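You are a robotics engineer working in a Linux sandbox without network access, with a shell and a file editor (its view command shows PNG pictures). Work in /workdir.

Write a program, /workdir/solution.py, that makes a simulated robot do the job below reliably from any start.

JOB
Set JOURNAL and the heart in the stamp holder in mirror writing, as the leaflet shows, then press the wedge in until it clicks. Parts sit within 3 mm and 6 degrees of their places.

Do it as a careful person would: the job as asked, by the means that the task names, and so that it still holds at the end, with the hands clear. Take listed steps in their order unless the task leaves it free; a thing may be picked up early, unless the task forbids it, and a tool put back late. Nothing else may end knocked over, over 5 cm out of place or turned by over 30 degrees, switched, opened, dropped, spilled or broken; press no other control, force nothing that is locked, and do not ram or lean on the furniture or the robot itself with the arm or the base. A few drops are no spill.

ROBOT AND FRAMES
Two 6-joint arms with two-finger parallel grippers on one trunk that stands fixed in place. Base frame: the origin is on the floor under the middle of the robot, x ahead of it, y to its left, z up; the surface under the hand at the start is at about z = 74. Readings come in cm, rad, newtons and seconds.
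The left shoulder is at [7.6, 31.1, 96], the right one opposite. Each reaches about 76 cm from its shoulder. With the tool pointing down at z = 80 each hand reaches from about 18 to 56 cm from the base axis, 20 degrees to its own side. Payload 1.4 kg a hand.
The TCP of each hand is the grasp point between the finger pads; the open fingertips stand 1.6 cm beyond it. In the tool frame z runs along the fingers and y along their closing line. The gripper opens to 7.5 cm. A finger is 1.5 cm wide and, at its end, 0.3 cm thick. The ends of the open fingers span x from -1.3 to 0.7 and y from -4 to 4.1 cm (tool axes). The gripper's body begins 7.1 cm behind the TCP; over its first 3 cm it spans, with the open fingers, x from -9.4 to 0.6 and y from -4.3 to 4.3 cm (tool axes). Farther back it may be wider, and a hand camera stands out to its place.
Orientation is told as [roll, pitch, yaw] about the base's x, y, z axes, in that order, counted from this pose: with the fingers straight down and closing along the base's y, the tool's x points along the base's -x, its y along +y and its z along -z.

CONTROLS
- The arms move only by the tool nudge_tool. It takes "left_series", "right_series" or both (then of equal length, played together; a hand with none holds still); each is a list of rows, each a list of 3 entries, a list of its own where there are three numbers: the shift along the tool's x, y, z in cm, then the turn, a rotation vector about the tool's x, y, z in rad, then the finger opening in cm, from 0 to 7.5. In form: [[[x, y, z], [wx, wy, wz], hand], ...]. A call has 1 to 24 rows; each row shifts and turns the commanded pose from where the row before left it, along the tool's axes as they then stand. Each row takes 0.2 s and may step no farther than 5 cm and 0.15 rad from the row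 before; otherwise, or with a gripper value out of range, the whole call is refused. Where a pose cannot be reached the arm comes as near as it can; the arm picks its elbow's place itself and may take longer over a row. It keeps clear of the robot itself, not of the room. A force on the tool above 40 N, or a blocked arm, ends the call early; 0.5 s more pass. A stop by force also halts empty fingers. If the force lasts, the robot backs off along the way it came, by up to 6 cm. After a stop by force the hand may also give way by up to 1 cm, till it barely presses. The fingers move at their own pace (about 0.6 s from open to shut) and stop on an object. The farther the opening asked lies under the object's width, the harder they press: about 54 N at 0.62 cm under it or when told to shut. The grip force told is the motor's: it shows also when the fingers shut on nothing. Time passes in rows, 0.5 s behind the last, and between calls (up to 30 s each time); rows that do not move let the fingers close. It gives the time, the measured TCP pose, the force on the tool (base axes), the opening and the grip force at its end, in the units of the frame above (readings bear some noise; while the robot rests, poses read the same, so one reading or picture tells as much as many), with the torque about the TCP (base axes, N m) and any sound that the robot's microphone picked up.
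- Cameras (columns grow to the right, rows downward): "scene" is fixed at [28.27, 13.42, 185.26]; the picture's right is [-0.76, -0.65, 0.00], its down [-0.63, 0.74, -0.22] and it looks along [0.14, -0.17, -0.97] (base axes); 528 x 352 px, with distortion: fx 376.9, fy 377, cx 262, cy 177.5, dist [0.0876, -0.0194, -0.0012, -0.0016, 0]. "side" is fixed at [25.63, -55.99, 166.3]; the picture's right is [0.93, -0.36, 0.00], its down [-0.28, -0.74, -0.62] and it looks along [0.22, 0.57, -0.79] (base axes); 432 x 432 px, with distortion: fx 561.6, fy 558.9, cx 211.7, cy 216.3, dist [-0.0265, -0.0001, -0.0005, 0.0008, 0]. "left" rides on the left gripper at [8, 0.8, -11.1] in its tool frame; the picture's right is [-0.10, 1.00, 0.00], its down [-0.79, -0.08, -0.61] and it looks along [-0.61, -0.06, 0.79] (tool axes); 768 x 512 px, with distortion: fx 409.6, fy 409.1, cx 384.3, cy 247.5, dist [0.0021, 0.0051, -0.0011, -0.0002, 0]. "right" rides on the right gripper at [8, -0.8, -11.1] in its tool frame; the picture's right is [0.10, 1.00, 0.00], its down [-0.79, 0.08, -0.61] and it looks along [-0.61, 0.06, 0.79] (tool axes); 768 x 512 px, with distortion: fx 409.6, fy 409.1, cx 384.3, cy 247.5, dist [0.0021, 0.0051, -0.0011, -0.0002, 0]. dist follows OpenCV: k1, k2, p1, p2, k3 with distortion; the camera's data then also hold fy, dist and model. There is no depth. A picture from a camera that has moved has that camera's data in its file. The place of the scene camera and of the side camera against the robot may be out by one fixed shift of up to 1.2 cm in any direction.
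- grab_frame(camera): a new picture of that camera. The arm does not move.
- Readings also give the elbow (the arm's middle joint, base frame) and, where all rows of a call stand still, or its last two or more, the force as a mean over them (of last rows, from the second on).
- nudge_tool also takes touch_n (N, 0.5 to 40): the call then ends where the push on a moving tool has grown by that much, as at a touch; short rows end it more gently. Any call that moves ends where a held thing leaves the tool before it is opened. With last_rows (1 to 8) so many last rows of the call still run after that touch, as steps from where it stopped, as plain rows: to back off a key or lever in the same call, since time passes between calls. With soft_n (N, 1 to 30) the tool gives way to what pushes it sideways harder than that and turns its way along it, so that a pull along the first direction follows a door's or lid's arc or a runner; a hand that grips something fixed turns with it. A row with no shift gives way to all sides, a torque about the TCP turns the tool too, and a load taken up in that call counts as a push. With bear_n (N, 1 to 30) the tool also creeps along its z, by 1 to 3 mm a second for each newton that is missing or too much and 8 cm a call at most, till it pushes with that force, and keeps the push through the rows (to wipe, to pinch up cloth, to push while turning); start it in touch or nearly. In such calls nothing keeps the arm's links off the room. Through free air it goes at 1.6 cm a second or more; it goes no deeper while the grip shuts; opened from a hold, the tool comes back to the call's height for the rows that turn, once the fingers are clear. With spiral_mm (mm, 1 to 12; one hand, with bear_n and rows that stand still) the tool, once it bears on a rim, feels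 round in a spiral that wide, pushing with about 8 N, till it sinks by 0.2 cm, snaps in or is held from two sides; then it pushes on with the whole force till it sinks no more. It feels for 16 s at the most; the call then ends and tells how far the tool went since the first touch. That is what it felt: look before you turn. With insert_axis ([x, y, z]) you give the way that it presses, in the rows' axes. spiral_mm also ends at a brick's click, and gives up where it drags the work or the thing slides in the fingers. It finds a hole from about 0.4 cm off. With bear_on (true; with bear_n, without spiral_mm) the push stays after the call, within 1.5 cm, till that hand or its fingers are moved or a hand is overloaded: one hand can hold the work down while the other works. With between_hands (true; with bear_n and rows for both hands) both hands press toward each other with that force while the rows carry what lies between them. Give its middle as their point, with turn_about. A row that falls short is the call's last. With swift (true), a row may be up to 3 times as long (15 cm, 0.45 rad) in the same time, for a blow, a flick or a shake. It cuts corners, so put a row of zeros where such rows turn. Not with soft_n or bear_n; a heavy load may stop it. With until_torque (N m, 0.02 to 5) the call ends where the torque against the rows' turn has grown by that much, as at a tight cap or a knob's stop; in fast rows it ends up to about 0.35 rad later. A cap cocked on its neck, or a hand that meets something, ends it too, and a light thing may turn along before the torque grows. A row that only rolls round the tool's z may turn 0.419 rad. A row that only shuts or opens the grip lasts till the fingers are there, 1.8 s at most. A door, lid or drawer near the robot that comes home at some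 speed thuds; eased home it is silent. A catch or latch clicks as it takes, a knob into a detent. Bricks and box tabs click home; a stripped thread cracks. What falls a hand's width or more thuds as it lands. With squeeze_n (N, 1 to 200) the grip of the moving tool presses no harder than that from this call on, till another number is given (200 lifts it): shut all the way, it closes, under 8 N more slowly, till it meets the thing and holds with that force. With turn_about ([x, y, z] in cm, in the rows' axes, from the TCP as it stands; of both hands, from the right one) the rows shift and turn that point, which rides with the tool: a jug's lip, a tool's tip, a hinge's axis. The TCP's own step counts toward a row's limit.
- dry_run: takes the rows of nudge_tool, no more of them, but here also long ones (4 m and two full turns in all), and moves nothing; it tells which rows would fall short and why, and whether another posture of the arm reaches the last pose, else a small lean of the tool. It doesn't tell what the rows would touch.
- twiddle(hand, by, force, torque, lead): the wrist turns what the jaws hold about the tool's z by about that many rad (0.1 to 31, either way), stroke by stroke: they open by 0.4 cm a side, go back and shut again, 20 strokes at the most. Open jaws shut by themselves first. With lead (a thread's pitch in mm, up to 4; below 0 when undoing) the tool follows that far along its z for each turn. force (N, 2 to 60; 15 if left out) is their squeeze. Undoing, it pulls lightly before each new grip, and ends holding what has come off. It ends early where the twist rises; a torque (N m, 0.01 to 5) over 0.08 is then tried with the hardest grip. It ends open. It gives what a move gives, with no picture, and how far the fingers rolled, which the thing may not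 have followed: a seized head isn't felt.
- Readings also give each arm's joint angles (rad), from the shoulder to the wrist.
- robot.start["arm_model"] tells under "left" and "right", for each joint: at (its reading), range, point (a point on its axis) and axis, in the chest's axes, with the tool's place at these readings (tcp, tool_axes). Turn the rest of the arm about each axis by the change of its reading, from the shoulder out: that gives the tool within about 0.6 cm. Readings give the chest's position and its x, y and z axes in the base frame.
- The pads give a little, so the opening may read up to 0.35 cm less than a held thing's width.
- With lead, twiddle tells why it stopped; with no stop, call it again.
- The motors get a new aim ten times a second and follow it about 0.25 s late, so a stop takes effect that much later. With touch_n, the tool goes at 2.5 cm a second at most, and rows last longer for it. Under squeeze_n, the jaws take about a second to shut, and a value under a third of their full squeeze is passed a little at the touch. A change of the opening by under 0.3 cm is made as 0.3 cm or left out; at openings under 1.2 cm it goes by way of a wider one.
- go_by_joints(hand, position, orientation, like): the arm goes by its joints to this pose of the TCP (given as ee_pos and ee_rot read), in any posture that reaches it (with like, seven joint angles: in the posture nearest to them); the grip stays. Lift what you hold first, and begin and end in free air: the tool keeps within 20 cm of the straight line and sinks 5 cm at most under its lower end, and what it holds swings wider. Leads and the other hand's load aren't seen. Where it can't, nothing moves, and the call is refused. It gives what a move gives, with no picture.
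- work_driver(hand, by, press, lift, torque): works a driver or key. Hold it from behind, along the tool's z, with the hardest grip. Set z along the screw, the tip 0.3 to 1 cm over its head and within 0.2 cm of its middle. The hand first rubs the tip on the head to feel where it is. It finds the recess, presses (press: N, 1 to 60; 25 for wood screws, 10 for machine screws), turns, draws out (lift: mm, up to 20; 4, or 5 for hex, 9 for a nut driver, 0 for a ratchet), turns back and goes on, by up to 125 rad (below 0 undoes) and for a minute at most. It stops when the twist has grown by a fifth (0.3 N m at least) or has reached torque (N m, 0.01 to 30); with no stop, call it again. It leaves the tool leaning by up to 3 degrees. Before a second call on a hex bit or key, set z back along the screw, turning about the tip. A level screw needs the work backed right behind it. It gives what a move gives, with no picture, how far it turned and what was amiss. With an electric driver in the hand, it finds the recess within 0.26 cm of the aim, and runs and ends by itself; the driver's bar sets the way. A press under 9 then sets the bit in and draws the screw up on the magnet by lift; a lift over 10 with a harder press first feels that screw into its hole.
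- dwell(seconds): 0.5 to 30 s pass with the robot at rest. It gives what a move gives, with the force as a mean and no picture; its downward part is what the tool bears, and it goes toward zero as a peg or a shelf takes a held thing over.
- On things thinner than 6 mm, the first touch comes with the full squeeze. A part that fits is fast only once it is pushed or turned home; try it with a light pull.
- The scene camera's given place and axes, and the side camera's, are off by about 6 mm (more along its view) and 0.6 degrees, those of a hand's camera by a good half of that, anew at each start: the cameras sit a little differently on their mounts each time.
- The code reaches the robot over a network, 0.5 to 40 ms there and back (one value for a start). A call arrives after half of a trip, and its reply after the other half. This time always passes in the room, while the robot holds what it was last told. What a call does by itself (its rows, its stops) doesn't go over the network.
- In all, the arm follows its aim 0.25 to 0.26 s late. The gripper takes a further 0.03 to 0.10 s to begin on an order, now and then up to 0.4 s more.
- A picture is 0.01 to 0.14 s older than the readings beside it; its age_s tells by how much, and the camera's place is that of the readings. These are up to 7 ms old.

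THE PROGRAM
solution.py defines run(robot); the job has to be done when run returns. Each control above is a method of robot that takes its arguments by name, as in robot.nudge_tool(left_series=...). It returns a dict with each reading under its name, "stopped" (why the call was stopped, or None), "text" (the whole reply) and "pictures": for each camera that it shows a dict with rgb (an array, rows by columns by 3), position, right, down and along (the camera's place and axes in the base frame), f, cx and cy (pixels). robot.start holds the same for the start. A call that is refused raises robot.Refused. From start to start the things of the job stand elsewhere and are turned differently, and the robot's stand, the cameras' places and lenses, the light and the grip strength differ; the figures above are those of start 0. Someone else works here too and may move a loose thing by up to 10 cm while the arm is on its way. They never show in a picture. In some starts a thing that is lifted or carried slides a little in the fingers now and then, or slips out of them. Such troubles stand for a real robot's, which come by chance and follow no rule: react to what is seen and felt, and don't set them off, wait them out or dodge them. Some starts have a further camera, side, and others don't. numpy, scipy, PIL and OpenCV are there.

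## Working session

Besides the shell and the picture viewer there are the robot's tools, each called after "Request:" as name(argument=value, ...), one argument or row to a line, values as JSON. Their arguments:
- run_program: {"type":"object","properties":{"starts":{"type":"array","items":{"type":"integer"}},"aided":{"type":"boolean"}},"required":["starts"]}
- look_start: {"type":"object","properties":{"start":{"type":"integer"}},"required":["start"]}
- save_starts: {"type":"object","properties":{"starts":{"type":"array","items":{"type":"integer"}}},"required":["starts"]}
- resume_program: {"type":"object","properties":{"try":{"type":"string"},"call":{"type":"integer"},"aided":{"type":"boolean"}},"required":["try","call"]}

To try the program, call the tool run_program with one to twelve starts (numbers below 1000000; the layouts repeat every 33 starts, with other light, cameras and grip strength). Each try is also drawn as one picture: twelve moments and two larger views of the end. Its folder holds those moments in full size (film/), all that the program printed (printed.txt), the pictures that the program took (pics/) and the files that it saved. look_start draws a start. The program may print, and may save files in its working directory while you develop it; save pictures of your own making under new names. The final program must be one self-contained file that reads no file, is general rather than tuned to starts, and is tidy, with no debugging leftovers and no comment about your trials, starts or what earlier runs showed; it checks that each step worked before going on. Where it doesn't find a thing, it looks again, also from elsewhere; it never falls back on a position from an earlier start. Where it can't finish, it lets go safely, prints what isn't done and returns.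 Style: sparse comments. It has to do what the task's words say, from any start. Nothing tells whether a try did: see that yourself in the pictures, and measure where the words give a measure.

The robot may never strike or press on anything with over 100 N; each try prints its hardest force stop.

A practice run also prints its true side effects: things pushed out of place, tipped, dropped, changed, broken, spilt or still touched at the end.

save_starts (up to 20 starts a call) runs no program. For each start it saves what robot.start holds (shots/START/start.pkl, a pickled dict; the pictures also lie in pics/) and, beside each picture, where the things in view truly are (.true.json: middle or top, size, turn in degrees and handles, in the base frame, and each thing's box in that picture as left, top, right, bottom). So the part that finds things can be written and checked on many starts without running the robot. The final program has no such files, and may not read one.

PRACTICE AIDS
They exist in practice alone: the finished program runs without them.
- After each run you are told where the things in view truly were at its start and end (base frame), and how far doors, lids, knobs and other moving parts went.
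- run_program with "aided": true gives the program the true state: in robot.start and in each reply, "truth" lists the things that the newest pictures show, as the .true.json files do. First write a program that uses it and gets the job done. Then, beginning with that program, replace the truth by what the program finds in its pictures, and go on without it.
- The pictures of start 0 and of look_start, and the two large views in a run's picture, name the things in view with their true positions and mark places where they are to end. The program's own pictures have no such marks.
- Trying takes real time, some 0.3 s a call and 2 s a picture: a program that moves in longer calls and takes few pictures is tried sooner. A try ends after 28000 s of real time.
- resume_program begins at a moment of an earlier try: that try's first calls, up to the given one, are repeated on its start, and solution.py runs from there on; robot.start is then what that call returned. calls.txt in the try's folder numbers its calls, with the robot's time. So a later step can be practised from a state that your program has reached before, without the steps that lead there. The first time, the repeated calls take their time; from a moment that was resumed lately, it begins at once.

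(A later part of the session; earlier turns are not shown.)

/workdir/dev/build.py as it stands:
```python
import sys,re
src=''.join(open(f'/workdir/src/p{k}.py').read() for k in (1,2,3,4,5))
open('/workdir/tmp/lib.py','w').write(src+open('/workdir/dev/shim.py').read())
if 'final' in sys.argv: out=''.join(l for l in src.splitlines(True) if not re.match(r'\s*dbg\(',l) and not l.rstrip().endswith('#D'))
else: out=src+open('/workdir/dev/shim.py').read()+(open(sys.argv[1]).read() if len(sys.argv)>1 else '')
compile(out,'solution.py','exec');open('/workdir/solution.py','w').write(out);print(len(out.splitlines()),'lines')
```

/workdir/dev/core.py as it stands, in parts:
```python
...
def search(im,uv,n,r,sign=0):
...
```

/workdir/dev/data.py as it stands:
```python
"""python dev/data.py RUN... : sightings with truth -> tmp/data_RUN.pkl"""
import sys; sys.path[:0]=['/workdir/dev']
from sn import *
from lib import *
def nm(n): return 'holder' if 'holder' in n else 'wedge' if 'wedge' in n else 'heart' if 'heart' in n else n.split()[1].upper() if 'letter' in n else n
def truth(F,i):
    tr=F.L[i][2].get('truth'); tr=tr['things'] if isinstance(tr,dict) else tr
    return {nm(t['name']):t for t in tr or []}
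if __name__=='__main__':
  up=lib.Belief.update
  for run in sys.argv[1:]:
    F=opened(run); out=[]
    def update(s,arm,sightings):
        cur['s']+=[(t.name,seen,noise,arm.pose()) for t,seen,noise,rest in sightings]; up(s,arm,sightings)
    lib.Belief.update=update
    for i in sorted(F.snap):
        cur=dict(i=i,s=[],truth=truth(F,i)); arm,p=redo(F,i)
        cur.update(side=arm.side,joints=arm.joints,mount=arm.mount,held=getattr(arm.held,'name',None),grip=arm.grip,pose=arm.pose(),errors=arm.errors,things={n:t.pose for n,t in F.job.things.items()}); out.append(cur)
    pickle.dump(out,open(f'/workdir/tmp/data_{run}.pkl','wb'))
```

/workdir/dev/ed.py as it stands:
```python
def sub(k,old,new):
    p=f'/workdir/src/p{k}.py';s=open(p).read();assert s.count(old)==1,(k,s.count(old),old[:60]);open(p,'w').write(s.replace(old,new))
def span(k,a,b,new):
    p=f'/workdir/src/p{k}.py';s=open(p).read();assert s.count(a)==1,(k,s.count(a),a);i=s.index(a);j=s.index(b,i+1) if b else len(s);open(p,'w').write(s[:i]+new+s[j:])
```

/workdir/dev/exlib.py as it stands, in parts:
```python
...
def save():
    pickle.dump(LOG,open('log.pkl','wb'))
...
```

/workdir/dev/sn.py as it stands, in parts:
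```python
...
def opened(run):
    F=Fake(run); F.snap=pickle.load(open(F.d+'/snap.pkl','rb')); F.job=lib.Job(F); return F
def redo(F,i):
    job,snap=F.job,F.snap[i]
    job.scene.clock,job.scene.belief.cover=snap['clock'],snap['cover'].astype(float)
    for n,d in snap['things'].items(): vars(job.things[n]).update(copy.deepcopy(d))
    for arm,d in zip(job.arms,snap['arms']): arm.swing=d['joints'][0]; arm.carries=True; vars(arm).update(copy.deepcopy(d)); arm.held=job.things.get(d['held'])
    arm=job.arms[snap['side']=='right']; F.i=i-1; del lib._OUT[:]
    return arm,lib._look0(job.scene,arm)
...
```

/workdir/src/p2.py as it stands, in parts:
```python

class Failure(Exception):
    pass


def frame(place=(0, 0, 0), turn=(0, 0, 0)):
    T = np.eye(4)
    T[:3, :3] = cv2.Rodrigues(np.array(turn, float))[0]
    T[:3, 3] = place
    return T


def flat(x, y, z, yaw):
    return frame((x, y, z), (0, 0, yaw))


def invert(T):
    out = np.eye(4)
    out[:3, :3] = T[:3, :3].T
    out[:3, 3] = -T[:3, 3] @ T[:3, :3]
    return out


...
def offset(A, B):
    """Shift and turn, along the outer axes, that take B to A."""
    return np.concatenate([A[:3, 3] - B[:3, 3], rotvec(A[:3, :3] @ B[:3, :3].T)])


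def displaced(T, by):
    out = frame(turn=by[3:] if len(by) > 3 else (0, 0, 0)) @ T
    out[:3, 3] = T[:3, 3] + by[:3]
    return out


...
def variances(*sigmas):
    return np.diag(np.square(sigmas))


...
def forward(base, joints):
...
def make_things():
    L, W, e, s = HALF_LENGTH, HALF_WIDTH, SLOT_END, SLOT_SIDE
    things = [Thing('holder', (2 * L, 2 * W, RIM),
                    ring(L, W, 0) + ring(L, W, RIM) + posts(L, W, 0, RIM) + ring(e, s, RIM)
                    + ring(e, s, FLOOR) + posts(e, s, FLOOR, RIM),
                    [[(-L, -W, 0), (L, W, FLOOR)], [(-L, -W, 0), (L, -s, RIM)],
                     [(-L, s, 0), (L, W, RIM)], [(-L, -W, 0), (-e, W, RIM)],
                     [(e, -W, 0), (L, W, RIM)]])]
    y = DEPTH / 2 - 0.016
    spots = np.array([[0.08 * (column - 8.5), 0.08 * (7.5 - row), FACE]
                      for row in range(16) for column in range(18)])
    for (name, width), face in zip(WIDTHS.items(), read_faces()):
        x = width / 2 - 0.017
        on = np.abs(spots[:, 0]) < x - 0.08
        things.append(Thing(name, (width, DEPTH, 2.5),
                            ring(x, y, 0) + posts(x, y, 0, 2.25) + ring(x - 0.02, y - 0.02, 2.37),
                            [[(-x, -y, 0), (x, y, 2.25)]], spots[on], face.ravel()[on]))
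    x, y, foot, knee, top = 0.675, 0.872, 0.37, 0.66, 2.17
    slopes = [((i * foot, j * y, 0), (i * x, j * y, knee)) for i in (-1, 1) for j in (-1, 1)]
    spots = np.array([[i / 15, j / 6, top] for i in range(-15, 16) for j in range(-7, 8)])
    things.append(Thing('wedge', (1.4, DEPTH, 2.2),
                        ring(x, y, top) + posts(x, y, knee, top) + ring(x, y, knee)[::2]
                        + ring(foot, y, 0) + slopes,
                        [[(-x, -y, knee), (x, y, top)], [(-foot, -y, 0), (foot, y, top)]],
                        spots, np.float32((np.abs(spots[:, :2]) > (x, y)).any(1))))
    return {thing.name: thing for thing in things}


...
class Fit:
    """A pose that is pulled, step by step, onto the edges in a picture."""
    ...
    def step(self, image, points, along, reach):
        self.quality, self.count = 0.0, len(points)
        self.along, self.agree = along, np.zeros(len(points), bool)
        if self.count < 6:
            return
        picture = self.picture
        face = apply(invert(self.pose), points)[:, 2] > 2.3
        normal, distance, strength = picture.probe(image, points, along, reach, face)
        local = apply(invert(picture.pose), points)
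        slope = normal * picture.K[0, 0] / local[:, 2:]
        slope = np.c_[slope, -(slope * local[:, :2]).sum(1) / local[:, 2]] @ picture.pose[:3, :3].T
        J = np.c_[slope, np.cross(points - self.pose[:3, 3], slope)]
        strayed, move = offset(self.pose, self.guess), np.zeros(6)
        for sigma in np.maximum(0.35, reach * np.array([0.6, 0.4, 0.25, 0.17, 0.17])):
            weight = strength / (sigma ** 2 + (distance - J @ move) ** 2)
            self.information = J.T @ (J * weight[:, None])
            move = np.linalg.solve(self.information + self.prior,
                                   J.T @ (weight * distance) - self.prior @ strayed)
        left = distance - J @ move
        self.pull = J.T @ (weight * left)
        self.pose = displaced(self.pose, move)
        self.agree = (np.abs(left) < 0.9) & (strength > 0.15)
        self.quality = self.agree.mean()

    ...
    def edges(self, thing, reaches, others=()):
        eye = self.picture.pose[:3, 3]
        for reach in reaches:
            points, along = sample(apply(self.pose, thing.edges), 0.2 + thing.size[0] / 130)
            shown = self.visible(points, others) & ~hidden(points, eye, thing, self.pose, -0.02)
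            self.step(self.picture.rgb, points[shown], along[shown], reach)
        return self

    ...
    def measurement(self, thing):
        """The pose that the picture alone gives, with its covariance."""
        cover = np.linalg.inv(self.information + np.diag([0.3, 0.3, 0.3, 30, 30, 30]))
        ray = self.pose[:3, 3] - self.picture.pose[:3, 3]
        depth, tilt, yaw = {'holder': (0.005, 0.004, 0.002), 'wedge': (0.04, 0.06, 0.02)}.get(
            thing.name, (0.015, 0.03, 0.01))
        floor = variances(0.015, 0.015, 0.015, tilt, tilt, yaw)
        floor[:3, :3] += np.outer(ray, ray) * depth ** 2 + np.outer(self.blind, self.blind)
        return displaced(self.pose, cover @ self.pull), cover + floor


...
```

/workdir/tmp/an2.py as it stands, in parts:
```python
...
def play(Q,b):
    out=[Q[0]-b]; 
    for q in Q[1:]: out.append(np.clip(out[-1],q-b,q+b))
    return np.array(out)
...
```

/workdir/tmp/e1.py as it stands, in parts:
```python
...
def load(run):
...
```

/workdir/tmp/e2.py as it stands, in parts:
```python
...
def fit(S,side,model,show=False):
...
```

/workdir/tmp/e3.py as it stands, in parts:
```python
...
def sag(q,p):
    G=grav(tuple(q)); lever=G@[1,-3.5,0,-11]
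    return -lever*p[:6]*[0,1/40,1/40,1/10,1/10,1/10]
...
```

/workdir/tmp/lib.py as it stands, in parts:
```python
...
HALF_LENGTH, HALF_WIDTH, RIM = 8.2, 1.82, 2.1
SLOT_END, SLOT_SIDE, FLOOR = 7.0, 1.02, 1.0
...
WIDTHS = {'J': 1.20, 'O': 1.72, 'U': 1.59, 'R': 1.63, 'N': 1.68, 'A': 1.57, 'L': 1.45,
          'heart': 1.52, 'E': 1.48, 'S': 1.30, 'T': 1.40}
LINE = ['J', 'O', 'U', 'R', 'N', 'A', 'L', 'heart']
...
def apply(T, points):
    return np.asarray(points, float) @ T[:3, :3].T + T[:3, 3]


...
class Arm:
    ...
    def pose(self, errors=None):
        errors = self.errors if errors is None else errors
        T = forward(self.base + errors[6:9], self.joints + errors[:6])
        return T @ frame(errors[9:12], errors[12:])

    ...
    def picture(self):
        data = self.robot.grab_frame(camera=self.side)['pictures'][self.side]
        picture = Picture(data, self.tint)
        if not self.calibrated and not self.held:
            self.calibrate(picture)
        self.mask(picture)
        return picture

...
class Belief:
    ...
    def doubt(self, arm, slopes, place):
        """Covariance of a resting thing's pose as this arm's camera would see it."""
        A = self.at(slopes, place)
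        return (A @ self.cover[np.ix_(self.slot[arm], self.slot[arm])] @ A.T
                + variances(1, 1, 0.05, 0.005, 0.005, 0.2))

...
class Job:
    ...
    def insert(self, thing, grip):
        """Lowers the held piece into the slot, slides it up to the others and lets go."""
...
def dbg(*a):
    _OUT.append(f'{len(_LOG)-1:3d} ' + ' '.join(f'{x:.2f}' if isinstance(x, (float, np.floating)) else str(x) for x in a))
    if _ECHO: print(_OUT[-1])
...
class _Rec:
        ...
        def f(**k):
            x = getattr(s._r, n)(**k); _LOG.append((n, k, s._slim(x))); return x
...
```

View /workdir/tmp/a.png

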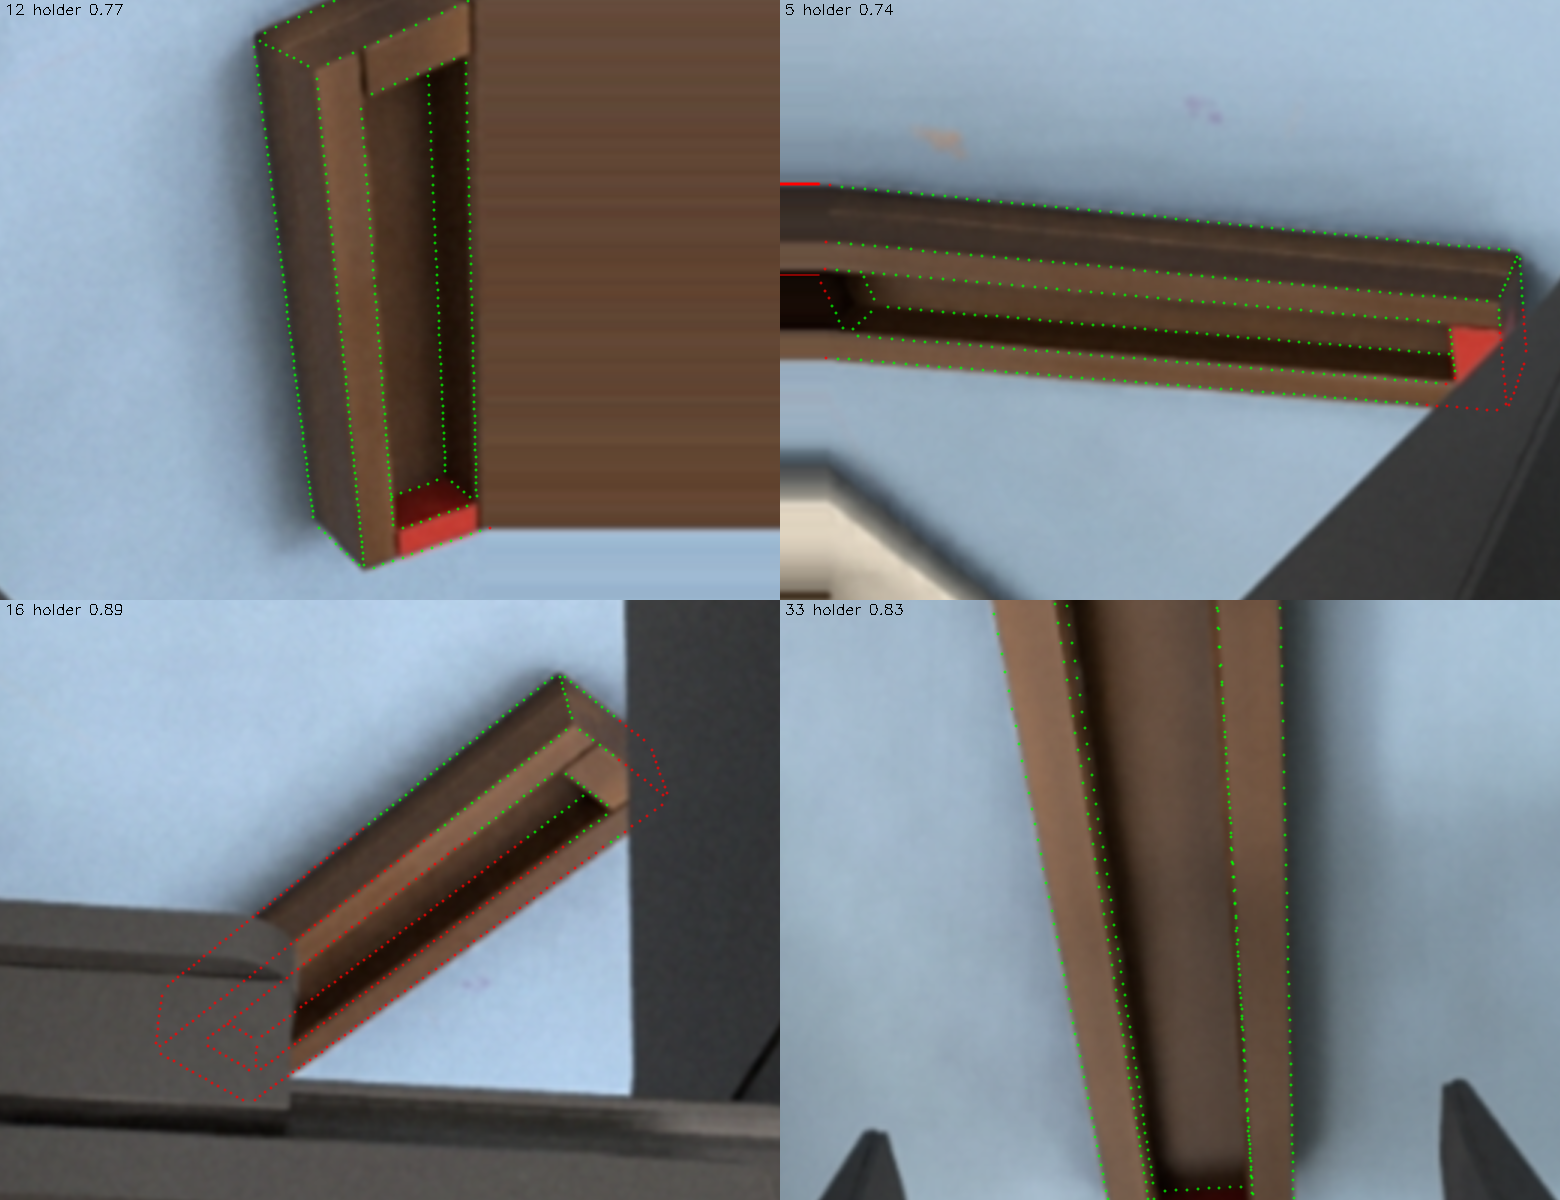

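```bash
cd /workdir && python - <<'E'
import pickle
for k in (5,10,13,16,17,18,20,24):
    L=pickle.load(open(f'runs/022_start{k}/log.pkl','rb'))
    for c in ('left','right'):
        d=L[0][2]['pictures'][c]; print(k,c,{a:b for a,b in d.items() if a not in ('position','right','down','along')})
print({a:b for a,b in L[5][2]['pictures']['left'].items()})
E
cat > tmp/e4.py <<'E'
from e3 import *
R=[]
for k in (5,10,13,16,17,18,20,24):
    for side,S in load(f'022_start{k}').items():
        p,G,c=fit(S,side,'grav')
        for s,g in zip(S,G):
            if s[1]=='wedge': continue
            cam=(invert(s[7])@s[3])[:3,3]; d=np.linalg.norm(cam); C=forward(np.zeros(3),s[2]+p[:6])@s[7]; ray=C[:3,:3]@cam/d
            R.append((s[1]=='holder',d,np.hypot(*cam[:2])/cam[2],g[:3]@ray/d,k,side=='left'))
R=np.array(R); np.save('R.npy',R)
for h in (1,0):
  for lo,hi in ((0,.2),(.2,.35),(.35,.5),(.5,.65),(.65,.8),(.8,1.5)):
    m=(R[:,0]==h)&(R[:,2]>lo)&(R[:,2]<=hi); print(h,lo,m.sum(),'d %.0f'%R[m,1].mean(),'rel depth %.4f sd %.4f'%(np.median(R[m,3]),R[m,3].std()))
E
cd tmp; python e4.py
```

```text
5 left {'f': 409.6, 'cx': 384.3, 'cy': 247.5, 'fy': 409.1, 'dist': array([ 0.0021,  0.0051, -0.0011, -0.0002,  0.    ]), 'model': 'radial', 'age_s': 0.096}
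5 right {'f': 409.6, 'cx': 384.3, 'cy': 247.5, 'fy': 409.1, 'dist': array([ 0.0021,  0.0051, -0.0011, -0.0002,  0.    ]), 'model': 'radial', 'age_s': 0.106}
10 left {'f': 409.6, 'cx': 384.3, 'cy': 247.5, 'fy': 409.1, 'dist': array([ 0.0021,  0.0051, -0.0011, -0.0002,  0.    ]), 'model': 'radial', 'age_s': 0.029}
10 right {'f': 409.6, 'cx': 384.3, 'cy': 247.5, 'fy': 409.1, 'dist': array([ 0.0021,  0.0051, -0.0011, -0.0002,  0.    ]), 'model': 'radial', 'age_s': 0.044}
13 left {'f': 409.6, 'cx': 384.3, 'cy': 247.5, 'fy': 409.1, 'dist': array([ 0.0021,  0.0051, -0.0011, -0.0002,  0.    ]), 'model': 'radial', 'age_s': 0.047}
13 right {'f': 409.6, 'cx': 384.3, 'cy': 247.5, 'fy': 409.1, 'dist': array([ 0.0021,  0.0051, -0.0011, -0.0002,  0.    ]), 'model': 'radial', 'age_s': 0.041}
16 left {'f': 409.6, 'cx': 384.3, 'cy': 247.5, 'fy': 409.1, 'dist': array([ 0.0021,  0.0051, -0.0011, -0.0002,  0.    ]), 'model': 'radial', 'age_s': 0.088}
16 right {'f': 409.6, 'cx': 384.3, 'cy': 247.5, 'fy': 409.1, 'dist': array([ 0.0021,  0.0051, -0.0011, -0.0002,  0.    ]), 'model': 'radial', 'age_s': 0.076}
17 left {'f': 409.6, 'cx': 384.3, 'cy': 247.5, 'fy': 409.1, 'dist': array([ 0.0021,  0.0051, -0.0011, -0.0002,  0.    ]), 'model': 'radial', 'age_s': 0.073}
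17 right {'f': 409.6, 'cx': 384.3, 'cy': 247.5, 'fy': 409.1, 'dist': array([ 0.0021,  0.0051, -0.0011, -0.0002,  0.    ]), 'model': 'radial', 'age_s': 0.088}
18 left {'f': 409.6, 'cx': 384.3, 'cy': 247.5, 'fy': 409.1, 'dist': array([ 0.0021,  0.0051, -0.0011, -0.0002,  0.    ]), 'model': 'radial', 'age_s': 0.037}
18 right {'f': 409.6, 'cx': 384.3, 'cy': 247.5, 'fy': 409.1, 'dist': array([ 0.0021,  0.0051, -0.0011, -0.0002,  0.    ]), 'model': 'radial', 'age_s': 0.029}
20 left {'f': 409.6, 'cx': 384.3, 'cy': 247.5, 'fy': 409.1, 'dist': array([ 0.0021,  0.0051, -0.0011, -0.0002,  0.    ]), 'model': 'radial', 'age_s': 0.091}
20 right {'f': 409.6, 'cx': 384.3, 'cy': 247.5, 'fy': 409.1, 'dist': array([ 0.0021,  0.0051, -0.0011, -0.0002,  0.    ]), 'model': 'radial', 'age_s': 0.078}
24 left {'f': 409.6, 'cx': 384.3, 'cy': 247.5, 'fy': 409.1, 'dist': array([ 0.0021,  0.0051, -0.0011, -0.0002,  0.    ]), 'model': 'radial', 'age_s': 0.08}
24 right {'f': 409.6, 'cx': 384.3, 'cy': 247.5, 'fy': 409.1, 'dist': array([ 0.0021,  0.0051, -0.0011, -0.0002,  0.    ]), 'model': 'radial', 'age_s': 0.087}
{'position': array([39.37, 19.5 , 96.74]), 'right': array([0.3934, 0.9192, 0.0191]), 'down': array([ 0.5939, -0.27  ,  0.7579]), 'along': array([ 0.7018, -0.2868, -0.652 ]), 'f': 409.6, 'cx': 384.3, 'cy': 247.5, 'fy': 409.1, 'dist': array([ 0.0021,  0.0051, -0.0011, -0.0002,  0.    ]), 'model': 'radial', 'age_s': 0.106}
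1 0 112 d 22 rel depth 0.0005 sd 0.0036
1 0.2 98 d 25 rel depth 0.0016 sd 0.0058
1 0.35 31 d 24 rel depth 0.0058 sd 0.0091
1 0.5 34 d 22 rel depth -0.0015 sd 0.0115
1 0.65 35 d 27 rel depth 0.0021 sd 0.0099
1 0.8 26 d 35 rel depth 0.0149 sd 0.0151
0 0 67 d 28 rel depth 0.0007 sd 0.0135
0 0.2 152 d 25 rel depth -0.0009 sd 0.0067
0 0.35 186 d 22 rel depth 0.0019 sd 0.0099
0 0.5 73 d 23 rel depth 0.0008 sd 0.0068
0 0.65 36 d 22 rel depth 0.0027 sd 0.0074
0 0.8 4 d 35 rel depth -0.0056 sd 0.0054
```

```bash
cd /workdir && python - <<'E'
import sys; sys.path.insert(0,'dev')
from ed import *
sub(2,'''        slope = normal * picture.K[0, 0] / local[:, 2:]
''','''        self.aside = np.mean((local[:, :2] ** 2).sum(1) / local[:, 2] ** 2)
        slope = normal * picture.K[0, 0] / local[:, 2:]
''')
span(2,'''        """The pose that the picture alone gives''','''        return displaced(self.pose, cover @ self.pull)''','''        """The pose that the picture alone gives, with its covariance, wider near the border."""
        cover = np.linalg.inv(self.information + np.diag([0.3, 0.3, 0.3, 30, 30, 30]))
        ray = self.pose[:3, 3] - self.picture.pose[:3, 3]
        usual = {'holder': (0.015, 0.005, 0.004, 0.002), 'wedge': (0.015, 0.04, 0.06, 0.02)}.get(
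            thing.name, (0.015, 0.015, 0.03, 0.01))
        place, depth, tilt, yaw = np.hypot(usual, self.aside * np.array([0.2, 0.03, 0.025, 0.015]))
        floor = variances(place, place, place, tilt, tilt, yaw)
        floor[:3, :3] += np.outer(ray, ray) * depth ** 2 + np.outer(self.blind, self.blind)
''')
sub(3,"+ variances(1, 1, 0.05, 0.005, 0.005, 0.2))","+ variances(1, 1, 0.25, 0.01, 0.01, 0.2))")
E
python dev/build.py; (python dev/data.py 022_start5 022_start10 022_start13 022_start24 & python dev/data.py 022_start16 022_start17 022_start18 022_start20; wait) 2>&1 | tail; cd tmp;  (python e3.py grav > o1.txt & python e3.py grav+z > o2.txt; wait); tail -3 o1.txt; cat o2.txt
```

```text
1646 lines
chi 3.8538768475576695 
mean [ 0.     0.001  0.014  0.012  0.003  0.016  0.523 -0.098  0.29   0.     0.004 -0.021  0.024  0.032 -0.001] 
sd [0.008 0.011 0.011 0.035 0.025 0.031 0.74  0.286 0.327 0.    0.008 0.024 0.01  0.006 0.014]
5 l 27 3.1 h [0.22 0.35 0.47] [ 0.     0.004  0.002  0.032 -0.012  0.015  1.039  0.183 -0.193 -0.     0.001  0.     0.02   0.029  0.003 -0.391]
5 r 33 4.1 h [0.21 0.39 0.45] [ 0.002  0.008  0.002  0.022  0.013 -0.046  0.773 -0.108  0.169  0.     0.    -0.004  0.017  0.024 -0.    -0.173]
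10 l 57 3.4 h [0.12 0.31 0.15] [ 0.001 -0.011  0.023  0.075 -0.024  0.038  1.819  0.301 -0.028 -0.     0.018 -0.054  0.048  0.039  0.002  0.184]
10 r 51 2.7 h [0.13 0.19 0.13] [ 0.008 -0.001  0.018 -0.026 -0.009  0.012 -0.191 -0.097  0.066  0.     0.008 -0.02   0.019  0.009  0.001 -0.556]
13 l 61 2.4 h [0.2  0.26 0.25] [ 0.012  0.018  0.017 -0.019 -0.043 -0.051 -0.001  0.482  0.443  0.    -0.006 -0.017  0.004  0.019  0.008 -0.369]
13 r 59 5.0 h [0.07 0.16 0.22] [-0.011  0.005  0.018  0.066  0.045  0.066  1.833 -0.624 -0.579  0.    -0.005 -0.022  0.017  0.018 -0.032 -0.523]
16 l 50 3.9 h [0.13 0.27 0.15] [-0.012  0.025 -0.011  0.036  0.049  0.027  1.181 -0.549  0.697 -0.    -0.004  0.011  0.017  0.032  0.003 -0.013]
16 r 61 3.4 h [0.18 0.28 0.15] [ 0.001  0.005  0.012 -0.029  0.01   0.025 -0.359 -0.285  0.32  -0.     0.002 -0.016  0.024  0.022  0.004 -0.262]
17 l 60 4.9 h [0.14 0.19 0.25] [-0.009  0.012  0.019 -0.01   0.024  0.025  0.27  -0.223  0.375 -0.    -0.005 -0.019  0.02   0.024  0.    -0.216]
17 r 55 3.3 h [0.1  0.21 0.15] [ 0.008 -0.018  0.019 -0.007 -0.019  0.023  0.443  0.032  0.053 -0.     0.015 -0.004  0.023  0.023 -0.001 -0.36 ]
18 l 56 3.4 h [0.12 0.15 0.13] [-0.014  0.01   0.004 -0.005  0.03  -0.002  0.212 -0.075 -0.213 -0.     0.001 -0.006  0.005  0.019  0.001 -0.779]
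18 r 76 3.8 h [0.14 0.19 0.24] [ 0.003 -0.011  0.024 -0.025  0.006  0.033 -0.769 -0.261 -0.093  0.     0.011 -0.058  0.03   0.014  0.014 -0.209]
20 l 59 5.0 h [0.13 0.11 0.09] [-0.008 -0.015  0.029  0.085  0.009 -0.008  1.629  0.204 -0.901  0.     0.02  -0.081  0.028  0.012 -0.001 -0.482]
20 r 63 3.0 h [0.17 0.2  0.15] [ 0.     0.008 -0.     0.004  0.006 -0.006  0.361 -0.063  0.005  0.    -0.005  0.009  0.003  0.021 -0.005 -0.386]
24 l 62 3.5 h [0.13 0.16 0.17] [ 0.009  0.006  0.011 -0.006 -0.026  0.052  0.047 -0.104  0.549 -0.     0.005 -0.02   0.012  0.042  0.009  0.029]
24 r 78 4.7 h [0.56 0.36 0.3 ] [ 0.009 -0.004  0.029  0.003 -0.01   0.044  0.311 -0.344 -0.281 -0.     0.002 -0.042  0.015  0.02  -0.009 -0.371]
chi 3.7222165350846153 
mean [ 0.     0.003  0.014  0.012  0.003  0.015  0.537 -0.096  0.024 -0.     0.004 -0.021  0.019  0.023 -0.    -0.305] 
sd [0.008 0.012 0.011 0.036 0.025 0.031 0.753 0.285 0.401 0.    0.008 0.025 0.011 0.009 0.01  0.232]
```

```bash
cd /workdir/tmp && cat > e5.py <<'E'
from e3 import *
GM=np.array([0,0,0,.02,.025,0])
def base_of(side): return np.array([6,30*(1 if side=='left' else -1),96.])
def m_A(b,q,p): return forward(b+p[6:9],q+p[:6]+sag(q,GM))
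def m_plane(b,q,p): return forward(b+p[6:9]+frame(turn=(0,0,q[0]))[:3,:3]@[p[9],p[10],0],q+p[:6]+sag(q,GM))
def m_tool(b,q,p): return forward(b+p[6:9],q+p[:6]+sag(q,GM))@frame(p[9:12],p[12:15])
def m_orient(b,q,p):
    T=forward(b+p[6:9],q+p[:6]+sag(q,GM)); R=forward(b,q+p[:6]+sag(q,GM)+np.r_[0,0,0,p[9:12]]); T[:3,:3]=R[:3,:3]; return T
def m_world(b,q,p):
    return displaced(forward(b+p[6:9],q+p[:6]+sag(q,GM)),np.r_[0,0,0,p[9:12]])
P0=[.03,.03,.03,.05,.05,.05,1,1,1]
M={'A':(m_A,P0),'plane':(m_plane,P0+[1,1]),'tool':(m_tool,P0+[.5]*3+[.05]*3),'orient':(m_orient,P0+[.05]*3),'world':(m_world,P0+[.05]*3)}
def fit2(S,side,f,prior):
    prior=np.array(prior); base=base_of(side)
    W=[np.linalg.cholesky(np.linalg.inv(s[4]+variances(.06,.06,.06,.004,.004,.006))).T for s in S]
    def gaps(p):
        out=[];cache={}
        for s in S:
            if s[0] not in cache: cache[s[0]]=f(base,s[2],p)
            g=offset(cache[s[0]]@s[3],s[5])
            if abs(g[5])>2: g=offset(cache[s[0]]@s[3],s[5]@flat(0,0,0,np.pi))
            out.append(g)
        return out
    def res(p): return np.r_[np.concatenate([w@g for w,g in zip(W,gaps(p))]),p/prior]
    r=least_squares(res,np.zeros(len(prior)),loss='soft_l1',f_scale=2,x_scale=prior,max_nfev=10)
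    return r.x,np.array(gaps(r.x)),2*r.cost/len(S)
def evaluate(f,prior,show=False):
    X=[];C=[]
    for k in (5,10,13,16,17,18,20,24):
        for side,S in load(f'022_start{k}').items():
            p,G,c=fit2(S,side,f,prior); X.append(p);C.append(c)
            if show: print(k,side[0],'%.1f'%c,p.round(3))
    print('chi',np.mean(C),'\nmean',np.mean(X,0),'\nsd',np.std(X,0))
if __name__=='__main__':
  for m in sys.argv[1:]: print(m); evaluate(*M[m])
E
(python e5.py A plane world > o1.txt & python e5.py tool orient > o2.txt; wait); cat o1.txt o2.txt
```

```text
A
chi 4.043927800169891 
mean [-0.     0.007  0.003  0.008  0.003  0.015  0.531 -0.083  0.442] 
sd [0.008 0.007 0.008 0.033 0.025 0.031 0.732 0.316 0.249]
plane
chi 3.937681539950458 
mean [-0.001  0.009  0.001  0.008  0.003  0.014  0.568 -0.088  0.44  -0.086  0.061] 
sd [0.008 0.007 0.01  0.034 0.025 0.03  0.749 0.326 0.229 0.187 0.186]
world
chi 3.70701546841289 
mean [-0.001  0.004  0.004  0.011  0.004  0.013  0.488 -0.102  0.332  0.    -0.007 -0.002] 
sd [0.008 0.005 0.007 0.031 0.027 0.032 0.739 0.25  0.241 0.007 0.006 0.006]
tool
chi 3.7050398448694826 
mean [-0.001  0.005  0.006  0.007  0.004  0.009  0.532 -0.086  0.209 -0.016  0.048 -0.169  0.001  0.001  0.006] 
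sd [0.008 0.007 0.008 0.033 0.025 0.017 0.743 0.288 0.33  0.048 0.082 0.187 0.005 0.004 0.014]
orient
chi 3.9413725462707703 
mean [-0.     0.007  0.004  0.008  0.005  0.016  0.541 -0.097  0.435 -0.    -0.002 -0.   ] 
sd [0.008 0.006 0.007 0.031 0.027 0.032 0.727 0.286 0.24  0.007 0.007 0.006]
```

```bash
cd /workdir && cat > tmp/hv.py <<'E'
import sys; sys.path[:0]=['/workdir/dev']
from sn import *
from data import truth
from lib import *
import re
for run in sys.argv[1:]:
    d,L,_=load(run); F=type('F',(),{'L':L}); out=[]; name=None; H=None
    for l in open(d+'/dbg.txt'):
        if 'INSERT' in l: name=l.split()[2]
        if 'PICK' in l: side=l.split()[3][0]
        if 'hover' in l:
            i=int(l.split()[0]); t=truth(F,i); snap=pickle.load(open(d+'/snap.pkl','rb')) if not out else snap
            # belief after the look = snapshot of the next look is later; use the printed offset
            v=np.array(re.search(r'\[(.*)\]',l).group(1).split(),float)
            if name not in t or 'holder' not in t: continue
            H=flat(*t['holder']['centre'][:2],74,np.radians(t['holder']['yaw']))
            seats=[x['seat'][0,3]-WIDTHS.get(n,1.4)/2 for n,x in snap[i]['things'].items() if x['seat'] is not None]
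            w=WIDTHS.get(name,1.4); front=min([7.0]+seats); over=max(front-w/2-0.9,(front-7)/2)
            if name=='wedge': over=min(front-1.3,(7-sum(WIDTHS[n] for n in LINE)-7)/2-0.6)
            p=apply(invert(H),t[name]['centre']); p[2]=t[name]['foot_top_z'][0]-74
            e=p-(v+(over,0,0)); out.append(e); print(run[4:],name,side,'true-belief',e,'tilt',t[name]['tilt'])
    print('   mean',np.mean(out,0),'sd',np.std(out,0))
E
python tmp/hv.py 022_start10 022_start13 022_start16 022_start17 022_start18 022_start20 022_start24
```

```text
start10 J l true-belief [ 0.15  0.   -0.25] tilt 0
start10 O l true-belief [ 0.14  0.02 -0.27] tilt 0
start10 U r true-belief [-0.03 -0.1  -0.12] tilt 1
start10 R r true-belief [ 0.   -0.01 -0.12] tilt 1
start10 N l true-belief [ 0.05 -0.02 -0.19] tilt 0
start10 A l true-belief [ 0.15 -0.04 -0.33] tilt 1
start10 L l true-belief [ 0.22 -0.06 -0.29] tilt 1
start10 heart r true-belief [ 0.26 -0.08 -0.07] tilt 1
start10 wedge r true-belief [ 0.16 -0.02 -0.1 ] tilt 1
   mean [ 0.12 -0.04 -0.19] sd [0.09 0.04 0.09]
start13 J l true-belief [-0.01 -0.05 -0.26] tilt 1
start13 O r true-belief [ 0.04 -0.09  0.02] tilt 2
start13 U r true-belief [-0.09  0.03 -0.21] tilt 1
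start13 R r true-belief [-0.02  0.01 -0.3 ] tilt 1
start13 N l true-belief [-0.09 -0.01 -0.26] tilt 1
start13 A l true-belief [-0.04 -0.11 -0.08] tilt 1
start13 L l true-belief [ 0.16 -0.03 -0.19] tilt 1
start13 heart r true-belief [-0.07 -0.01 -0.32] tilt 1
start13 wedge r true-belief [-0.11 -0.03 -0.44] tilt 0
   mean [-0.03 -0.03 -0.23] sd [0.08 0.04 0.13]
start16 J l true-belief [0.04 0.01 0.07] tilt 1
start16 O l true-belief [-0.    0.05 -0.02] tilt 1
start16 U r true-belief [-0.02 -0.03 -0.19] tilt 1
start16 R r true-belief [-0.06 -0.02 -0.17] tilt 4
start16 N l true-belief [-0.16 -0.06 -0.06] tilt 1
start16 A l true-belief [ 0.05 -0.04 -0.13] tilt 1
start16 L l true-belief [-0.01 -0.14 -0.11] tilt 1
start16 heart r true-belief [ 0.03  0.02 -0.09] tilt 1
start16 wedge r true-belief [-0.13  0.09 -0.32] tilt 1
   mean [-0.03 -0.01 -0.11] sd [0.07 0.06 0.1 ]
start17 J l true-belief [-0.04 -0.02 -0.14] tilt 2
start17 O l true-belief [ 0.1   0.02 -0.33] tilt 1
start17 U r true-belief [0.1  0.01 0.13] tilt 2
start17 R r true-belief [-0.27 -0.01 -0.13] tilt 2
start17 N l true-belief [ 0.13 -0.13 -0.19] tilt 1
start17 A l true-belief [ 0.11 -0.03 -0.26] tilt 2
start17 L l true-belief [ 0.18 -0.08 -0.33] tilt 2
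start17 heart r true-belief [ 0.06  0.1  -0.09] tilt 2
start17 wedge r true-belief [-0.08 -0.11 -0.09] tilt 4
   mean [ 0.03 -0.03 -0.16] sd [0.13 0.07 0.13]
start18 J l true-belief [-0.04 -0.11  0.03] tilt 1
start18 O l true-belief [-0.    0.02 -0.1 ] tilt 1
start18 U r true-belief [-0.06 -0.03 -0.13] tilt 2
start18 R r true-belief [-0.24 -0.08 -0.19] tilt 1
start18 N r true-belief [0.02 0.03 0.04] tilt 1
start18 A r true-belief [ 0.04  0.01 -0.02] tilt 1
start18 L r true-belief [ 0.15 -0.02 -0.03] tilt 2
start18 heart r true-belief [-0.09 -0.   -0.14] tilt 1
start18 wedge r true-belief [-0.11 -0.03 -0.24] tilt 6
   mean [-0.04 -0.02 -0.09] sd [0.1  0.04 0.09]
start20 J r true-belief [ 0.07 -0.03 -0.02] tilt 0
start20 O l true-belief [ 0.07 -0.03 -0.13] tilt 1
start20 U r true-belief [-0.02  0.1  -0.07] tilt 1
start20 R r true-belief [-0.03 -0.09 -0.09] tilt 2
start20 N l true-belief [ 0.14  0.03 -0.32] tilt 0
start20 A l true-belief [ 0.04 -0.08 -0.27] tilt 1
start20 L l true-belief [ 0.17 -0.07 -0.37] tilt 2
start20 heart r true-belief [ 0.18 -0.08 -0.21] tilt 1
start20 wedge r true-belief [-0.09 -0.05 -0.23] tilt 0
   mean [ 0.06 -0.03 -0.19] sd [0.09 0.06 0.11]
start24 J l true-belief [-0.18 -0.12 -0.01] tilt 1
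start24 O l true-belief [ 0.18 -0.11 -0.25] tilt 0
start24 U r true-belief [-0.01  0.02 -0.1 ] tilt 1
start24 R r true-belief [-0.05 -0.05 -0.14] tilt 1
start24 N l true-belief [ 0.08 -0.08 -0.1 ] tilt 1
start24 A r true-belief [0.15 0.03 0.16] tilt 2
start24 L l true-belief [ 0.11 -0.1  -0.21] tilt 1
start24 heart r true-belief [ 0.1  -0.08 -0.2 ] tilt 2
start24 wedge r true-belief [-0.05 -0.01 -0.28] tilt 1
   mean [ 0.04 -0.05 -0.13] sd [0.11 0.05 0.13]
```

```bash
cd /workdir && grep -v -e ends -e like runs/022_start17/dbg.txt | cut -c1-170 | sed -n 8,36p; sed -n 20,34p runs/022_start17/calls.txt | cut -c1-200; python - <<'E'
import pickle
L=pickle.load(open('runs/022_start17/log.pkl','rb'))
for i in range(20,34):
    n,k,x=L[i]; t=[t for t in x.get('truth') or [] if 'holder' in t['name']]
    print(i,n,len(k.get('left_series',k.get('right_series',[]))),x['time_s'],x.get('stopped'),x['left_opening'],x['left_ee_pos'],t and (t[0]['centre'],t[0]['yaw'],t[0]['tilt']))
E
grep -l -e STOP -e HEARD runs/02[2]*/dbg.txt; grep -h -e STOP -e HEARD runs/01[5-7]*/dbg.txt runs/022*/dbg.txt | grep -v snap | cut -c1-250 | head -20
```

```text
 14  look right he0.6 U0.7 R0.9 T0.7 S0.8 we0.9  w [ 0.02 -0.02  0.01]
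 16    wedge 2.77 [ 41.71 -34.15  74.29]
 16  look right he0.7 R0.9 U0.8 T0.6 S0.7 we0.8  w [ 0.02 -0.01 -0.04]
 16 PICK holder left [46.27  0.92 73.97] 0.61 tilt 0.00 span 3.64 at [-0.1   0.    2.45]
 19  look left ho0.7 O0.8  w [ 0.   -0.02  0.02]
 23  at grip [-0.06 -0.07  0.04]
 24  shut 3.55 [-0.04 -0.03  0.06]
 25   hand holder 0.59 237 [ 0.01 -0.17 -0.27  0.09  0.01 -0.  ]
 25  look left   w [0. 0. 0.]
 25 PUT holder [28.  0. 74.] -1.57
 26 STOP stopped in row 4 (left hand): the held thing left the tool; the commanded pose is now the measured one time_s: 49.2
left_ee_pos: [45.14, 0.24, 80.5]
left_ee_rot: [-0.005, 0.033, 0.607]
left_wrist_force: [1.8, -1.4, 0.7]
left_moment: [0.03, 0.04, -0.01]
left_opening: 0.0
left_grasp_force: 39.7
left_joint angles: [0.557, 1.126, 0.0, 0.803, 1.22, 1.538, 1.164]
left_elbow: [27.9, 16.28, 107.41]
right_ee_
 26 find holder [46.35  0.97]
 28  look left ho0.8  w [-0.    0.    0.01]
 28 PICK holder left [45.99  1.01 74.  ] 0.59 tilt 0.00 span 3.64 at [-0.1   0.    2.45]
 30  look left ho0.8 O0.8  w [0.03 0.01 0.03]
 34  at grip [-0.01 -0.09 -0.09]
 35  shut 3.55 [ 0.04 -0.14 -0.07]
 36   hand holder 0.53 243 [-0.02 -0.14 -0.1   0.07  0.    0.  ]
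 36  look left   w [0. 0. 0.]
 36 PUT holder [28.  0. 74.] -1.57
20 42.9 s nudge_tool
21 43.6 s nudge_tool
22 45.2 s nudge_tool
23 46.1 s nudge_tool
24 47.6 s nudge_tool
25 47.6 s grab_frame
26 49.2 s nudge_tool
27 50.8 s nudge_tool
28 50.9 s grab_frame
29 53.0 s nudge_tool
30 53.0 s grab_frame
31 54.8 s nudge_tool
32 56.3 s nudge_tool
33 57.1 s nudge_tool
34 57.8 s nudge_tool
20 nudge_tool 5 42.9 None 5.2 [44.87, 0.06, 78.63] ([44.9, 0.1, 75.0], 33.0, 0)
21 nudge_tool 1 43.6 None 5.2 [44.74, -0.01, 78.48] ([44.9, 0.1, 75.0], 33.0, 0)
22 nudge_tool 5 45.2 None 5.2 [45.11, 0.23, 76.05] ([44.9, 0.1, 75.0], 33.0, 0)
23 nudge_tool 1 46.1 None 5.2 [45.25, 0.16, 76.21] ([44.9, 0.1, 75.0], 33.0, 0)
24 nudge_tool 1 47.6 None 3.55 [45.15, 0.08, 76.17] ([45.0, 0.0, 75.1], 33.0, 0)
runs/022_start10/dbg.txt
runs/022_start13/dbg.txt
runs/022_start16/dbg.txt
runs/022_start17/dbg.txt
runs/022_start18/dbg.txt
runs/022_start20/dbg.txt
runs/022_start24/dbg.txt
 27 STOP None time_s: 51.1
 28 STOP None time_s: 51.9
 29 STOP None time_s: 52.6
 31 STOP None time_s: 53.5
 32 STOP None time_s: 54.3
 34 STOP None time_s: 56.0
 35 STOP None time_s: 57.2
 25 STOP None time_s: 49.2
 26 STOP None time_s: 50.0
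 27 STOP None time_s: 50.7
 29 STOP None time_s: 51.6
 30 STOP None time_s: 52.3
 32 STOP None time_s: 53.9
 33 STOP None time_s: 55.2
 26 STOP None time_s: 48.3
 27 STOP None time_s: 49.0
 28 STOP None time_s: 49.7
 30 STOP None time_s: 50.6
 31 STOP None time_s: 51.3
 33 STOP None time_s: 52.9Traceback (most recent call last):
  File "<stdin>", line 5, in <module>
KeyError: 'time_s'
```

```bash
cd /workdir && cat > tmp/hv2.py <<'E'
import sys; sys.path[:0]=['/workdir/dev']
from sn import *
from data import truth
from lib import *
def run(runs,show=False):
  allo=[]
  for run in runs:
    F=opened(run); idx=sorted(F.snap); out=[]
    hov=[int(l.split()[0]) for l in open(F.d+'/dbg.txt') if 'hover' in l]
    for h in hov:
        k=idx.index(h); s=F.snap[h]['side']=='right'; j=k
        while F.snap[idx[j]]['arms'][s]['carries']: j-=1
        grip=None
        for i in idx[j:k+1]:
            if grip is not None: F.snap[i]['arms'][s]['grip']=grip
            arm,p=redo(F,i); grip=arm.grip
        t=truth(F,h); name=arm.held.name
        if name not in t or 'holder' not in t: continue
        H=flat(*t['holder']['centre'][:2],74,np.radians(t['holder']['yaw']))
        B=invert(F.job.holder.pose)@arm.pose()@invert(arm.grip)
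        e=apply(invert(H),t[name]['centre'])-apply(B,(0,0,arm.held.size[2]/2))
        e[2]=sum(t[name]['foot_top_z'])/2-74-apply(B,(0,0,arm.held.size[2]/2))[2]
        out.append(np.r_[e,name=='wedge'])
        if show: print(run,h,name,e)
    print(run,np.mean(out,0)[:3],np.std(out,0)[:3],flush=True); allo+=out
  return np.array(allo)
if __name__=='__main__':
    import multiprocessing as mp
    with mp.Pool(2) as P: A=np.vstack(P.map(run,[[f'022_start{k}'] for k in (10,13,16,17,18,20,24)]))
    for w in (0,1): B=A[A[:,3]==w,:3]; print('wedge' if w else 'blocks',B.mean(0).round(3).tolist(),B.std(0).round(3).tolist(),np.abs(B).max(0))
E
time OMP_NUM_THREADS=1 python tmp/hv2.py
```

```text
022_start10 [ 0.11 -0.02 -0.17] [0.08 0.04 0.08]
022_start13 [-0.05 -0.02 -0.21] [0.1  0.04 0.15]
022_start16 [-0.06 -0.02 -0.09] [0.08 0.07 0.1 ]
022_start17 [ 0.03 -0.03 -0.13] [0.11 0.07 0.13]
022_start20 [ 0.05 -0.04 -0.17] [0.07 0.06 0.12]
022_start18 [-0.01 -0.02 -0.07] [0.08 0.05 0.09]
022_start24 [ 0.09 -0.05 -0.02] [0.26 0.04 0.27]
blocks [0.021, -0.028, -0.128] [0.109, 0.054, 0.112] [0.25 0.16 0.37]
wedge [0.055, -0.018, -0.095] [0.296, 0.056, 0.351] [0.74 0.11 0.71]
real	0m34.726s
user	0m58.506s
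sys	0m1.459s
```

```bash
cd /workdir && python - <<'E'
import sys; sys.path.insert(0,'dev')
from ed import *
sub(2,"class Failure(Exception):","import os; TUNE = [float(x) for x in os.environ.get('TUNE', '0.1 0').split()]  #D\nclass Failure(Exception):")
sub(2,"    L, W, e, s = HALF_LENGTH, HALF_WIDTH, SLOT_END, SLOT_SIDE\n","    L, W, e, s = HALF_LENGTH - TUNE[1], HALF_WIDTH - TUNE[1], SLOT_END, SLOT_SIDE\n")
E
python dev/build.py; for t in "0.003 0" "0.05 0" "0.12 0" "0.003 0.015"; do echo $t; TUNE="$t" OMP_NUM_THREADS=1 python tmp/hv2.py 2>&1 | tail -2; done
```

```text
1651 lines
0.003 0
blocks [0.015, -0.029, -0.151] [0.118, 0.055, 0.11] [0.37 0.16 0.38]
wedge [0.086, -0.024, -0.063] [0.277, 0.057, 0.371] [0.74 0.1  0.8 ]
0.05 0
blocks [-0.014, -0.031, -0.212] [0.146, 0.055, 0.14] [0.52 0.16 0.52]
wedge [0.09, -0.021, -0.075] [0.274, 0.055, 0.369] [0.74 0.1  0.8 ]
0.12 0
blocks [-0.122, -0.03, -0.243] [0.841, 0.054, 0.139] [6.28 0.16 0.52]
wedge [0.09, -0.022, -0.077] [0.273, 0.055, 0.362] [0.74 0.1  0.8 ]
0.003 0.015
blocks [0.031, -0.027, -0.118] [0.105, 0.055, 0.107] [0.21 0.16 0.35]
wedge [0.091, -0.022, -0.029] [0.278, 0.056, 0.367] [0.75 0.1  0.82]
```

```bash
cd /workdir && python - <<'E'
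import sys; sys.path.insert(0,'dev')
from ed import *
sub(2,"import os; TUNE = [float(x) for x in os.environ.get('TUNE', '0.1 0').split()]  #D\n","")
sub(2,"HALF_LENGTH - TUNE[1], HALF_WIDTH - TUNE[1]","HALF_LENGTH - 0.015, HALF_WIDTH - 0.015")
sub(4,'''        loose = np.zeros((6, 6))
        loose[:3, :3] = TUNE[0] ** 2 * (np.eye(3) - np.outer(axis, axis))
        if thing is self.holder or pose[2, 2] < 0.7:
            fit = Fit(picture, pose, play + loose).edges(thing, (6, 3, 2))
''','''        if thing is self.holder or pose[2, 2] < 0.7:
            play[:3, :3] += 0.1 ** 2 * (np.eye(3) - np.outer(axis, axis))
            fit = Fit(picture, pose, play).edges(thing, (6, 3, 2))
''')
sub(4,"play + loose * (not arm.carries))","play)")
E
python dev/build.py; grep -A22 'PICK wedge' runs/022_start24/dbg.txt | tail -24 | cut -c1-150
```

```text
1649 lines
308 PICK wedge right [ 52.94 -32.4   74.39] 1.09 tilt 0.00 span 1.80 at [ 0.1  -0.    2.99]
310    holder 0.88 58 ends 3 3 True 53.45 58.59
310    wedge 2.61 [ 52.91 -32.39  74.47]
310  look right ho0.9 T0.8 we0.9  w [ 0.01 -0.01  0.  ]
313  at grip [-0.02  0.03 -0.08]
314  shut 1.65 [-0.02  0.02  0.1 ]
315   like 0.84 -0.09 0.78
315   hand wedge 0.45 44 [-0.02 -0.01 -0.   -0.   -0.05 -0.  ]
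315  look right T0.9  w [-0.   -0.03 -0.01]
317   like 0.81 -0.03 0.79
317   hand wedge 0.33 45 [-0.05 -0.01 -0.   -0.   -0.02 -0.  ]
317    holder 0.68 114 ends 3 3 True 62.62 69.32
317  look right ho0.7  w [-0.    0.02 -0.  ]
317 INSERT wedge [ 2.24 -1.3   4.9 ] 2.13
317 find holder [31.79  0.66]
320    holder 0.69 245 ends 34 34 True 66.74 62.86
320  look left ho0.7 O@5.00,0.03 U@3.31,0.03 R@1.71,0.09 N@0.02,0.09 A@-1.66,0.09 L@-3.14,0.06 heart@-4.69,0.04 w [-0.08  0.02 -0.01]
323   like 0.78 -0.12 0.73
323   hand wedge 0.53 45 [ 0.22 -0.01 -0.12 -0.    0.1  -0.  ]
323    holder 0.76 129 ends 27 32 True 68.23 59.14
323  look right ho0.8 J@6.37,0.06 O@4.90,0.03 w [-0.    0.   -0.01]
323 INSERT wedge [ 3.43 -0.18  4.68] 0.04
325   lower 2.75 [ 0.12 -0.05  0.01] [-2.5, -7.2, 1.4]
```

```bash
cd /workdir && python dev/sn.py 3 3 022_start24:315:300,130,470,300 022_start24:317 022_start24:323 022_start24:326 022_start18:297 022_start13:296 2>&1 | grep -e hand -e like -e Error| cut -c1-160; grep -e 'hover' runs/022_start{18,13,24}/dbg.txt | tail -19 | awk 'NR%9==1'
```

```text
315   like 0.84 0.06 0.78
315   hand wedge 0.56 45 [ 0.11 -0.01  0.02 -0.    0.04  0.  ]
317   like 0.81 -0.03 0.79
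317   hand wedge 0.36 45 [ 0.01 -0.02 -0.   -0.    0.01 -0.  ]
323   like 0.78 -0.12 0.73
323   hand wedge 0.53 43 [ 0.08 -0.01 -0.13 -0.    0.05 -0.  ]
326   like 0.77 0.12 0.71
326   hand wedge 0.52 46 [ 0.21 -0.04  0.08 -0.    0.12 -0.  ]
KeyError: 297
runs/022_start18/dbg.txt:311   hover [0.11 0.07 2.74]
runs/022_start13/dbg.txt:294   hover [-0.01  0.15  2.84]
runs/022_start24/dbg.txt:326   hover [ 0.12 -0.03  2.58]
```

```bash
cd /workdir && python dev/sn.py 3 3 022_start24:315:300,100,470,290 022_start24:317 022_start24:323 022_start24:326 022_start18:311 022_start13:294 2>&1 | grep -e hand -e Error| cut -c1-160
```

```text
315   hand wedge 0.56 45 [ 0.11 -0.01  0.02 -0.    0.04  0.  ]
317   hand wedge 0.36 45 [ 0.01 -0.02 -0.   -0.    0.01 -0.  ]
323   hand wedge 0.53 43 [ 0.08 -0.01 -0.13 -0.    0.05 -0.  ]
326   hand wedge 0.52 46 [ 0.21 -0.04  0.08 -0.    0.12 -0.  ]
311   hand wedge 0.38 45 [ 0.06 -0.05 -0.01 -0.    0.03 -0.  ]
294   hand wedge 0.23 44 [ 0.    0.03 -0.    0.    0.    0.  ]
```

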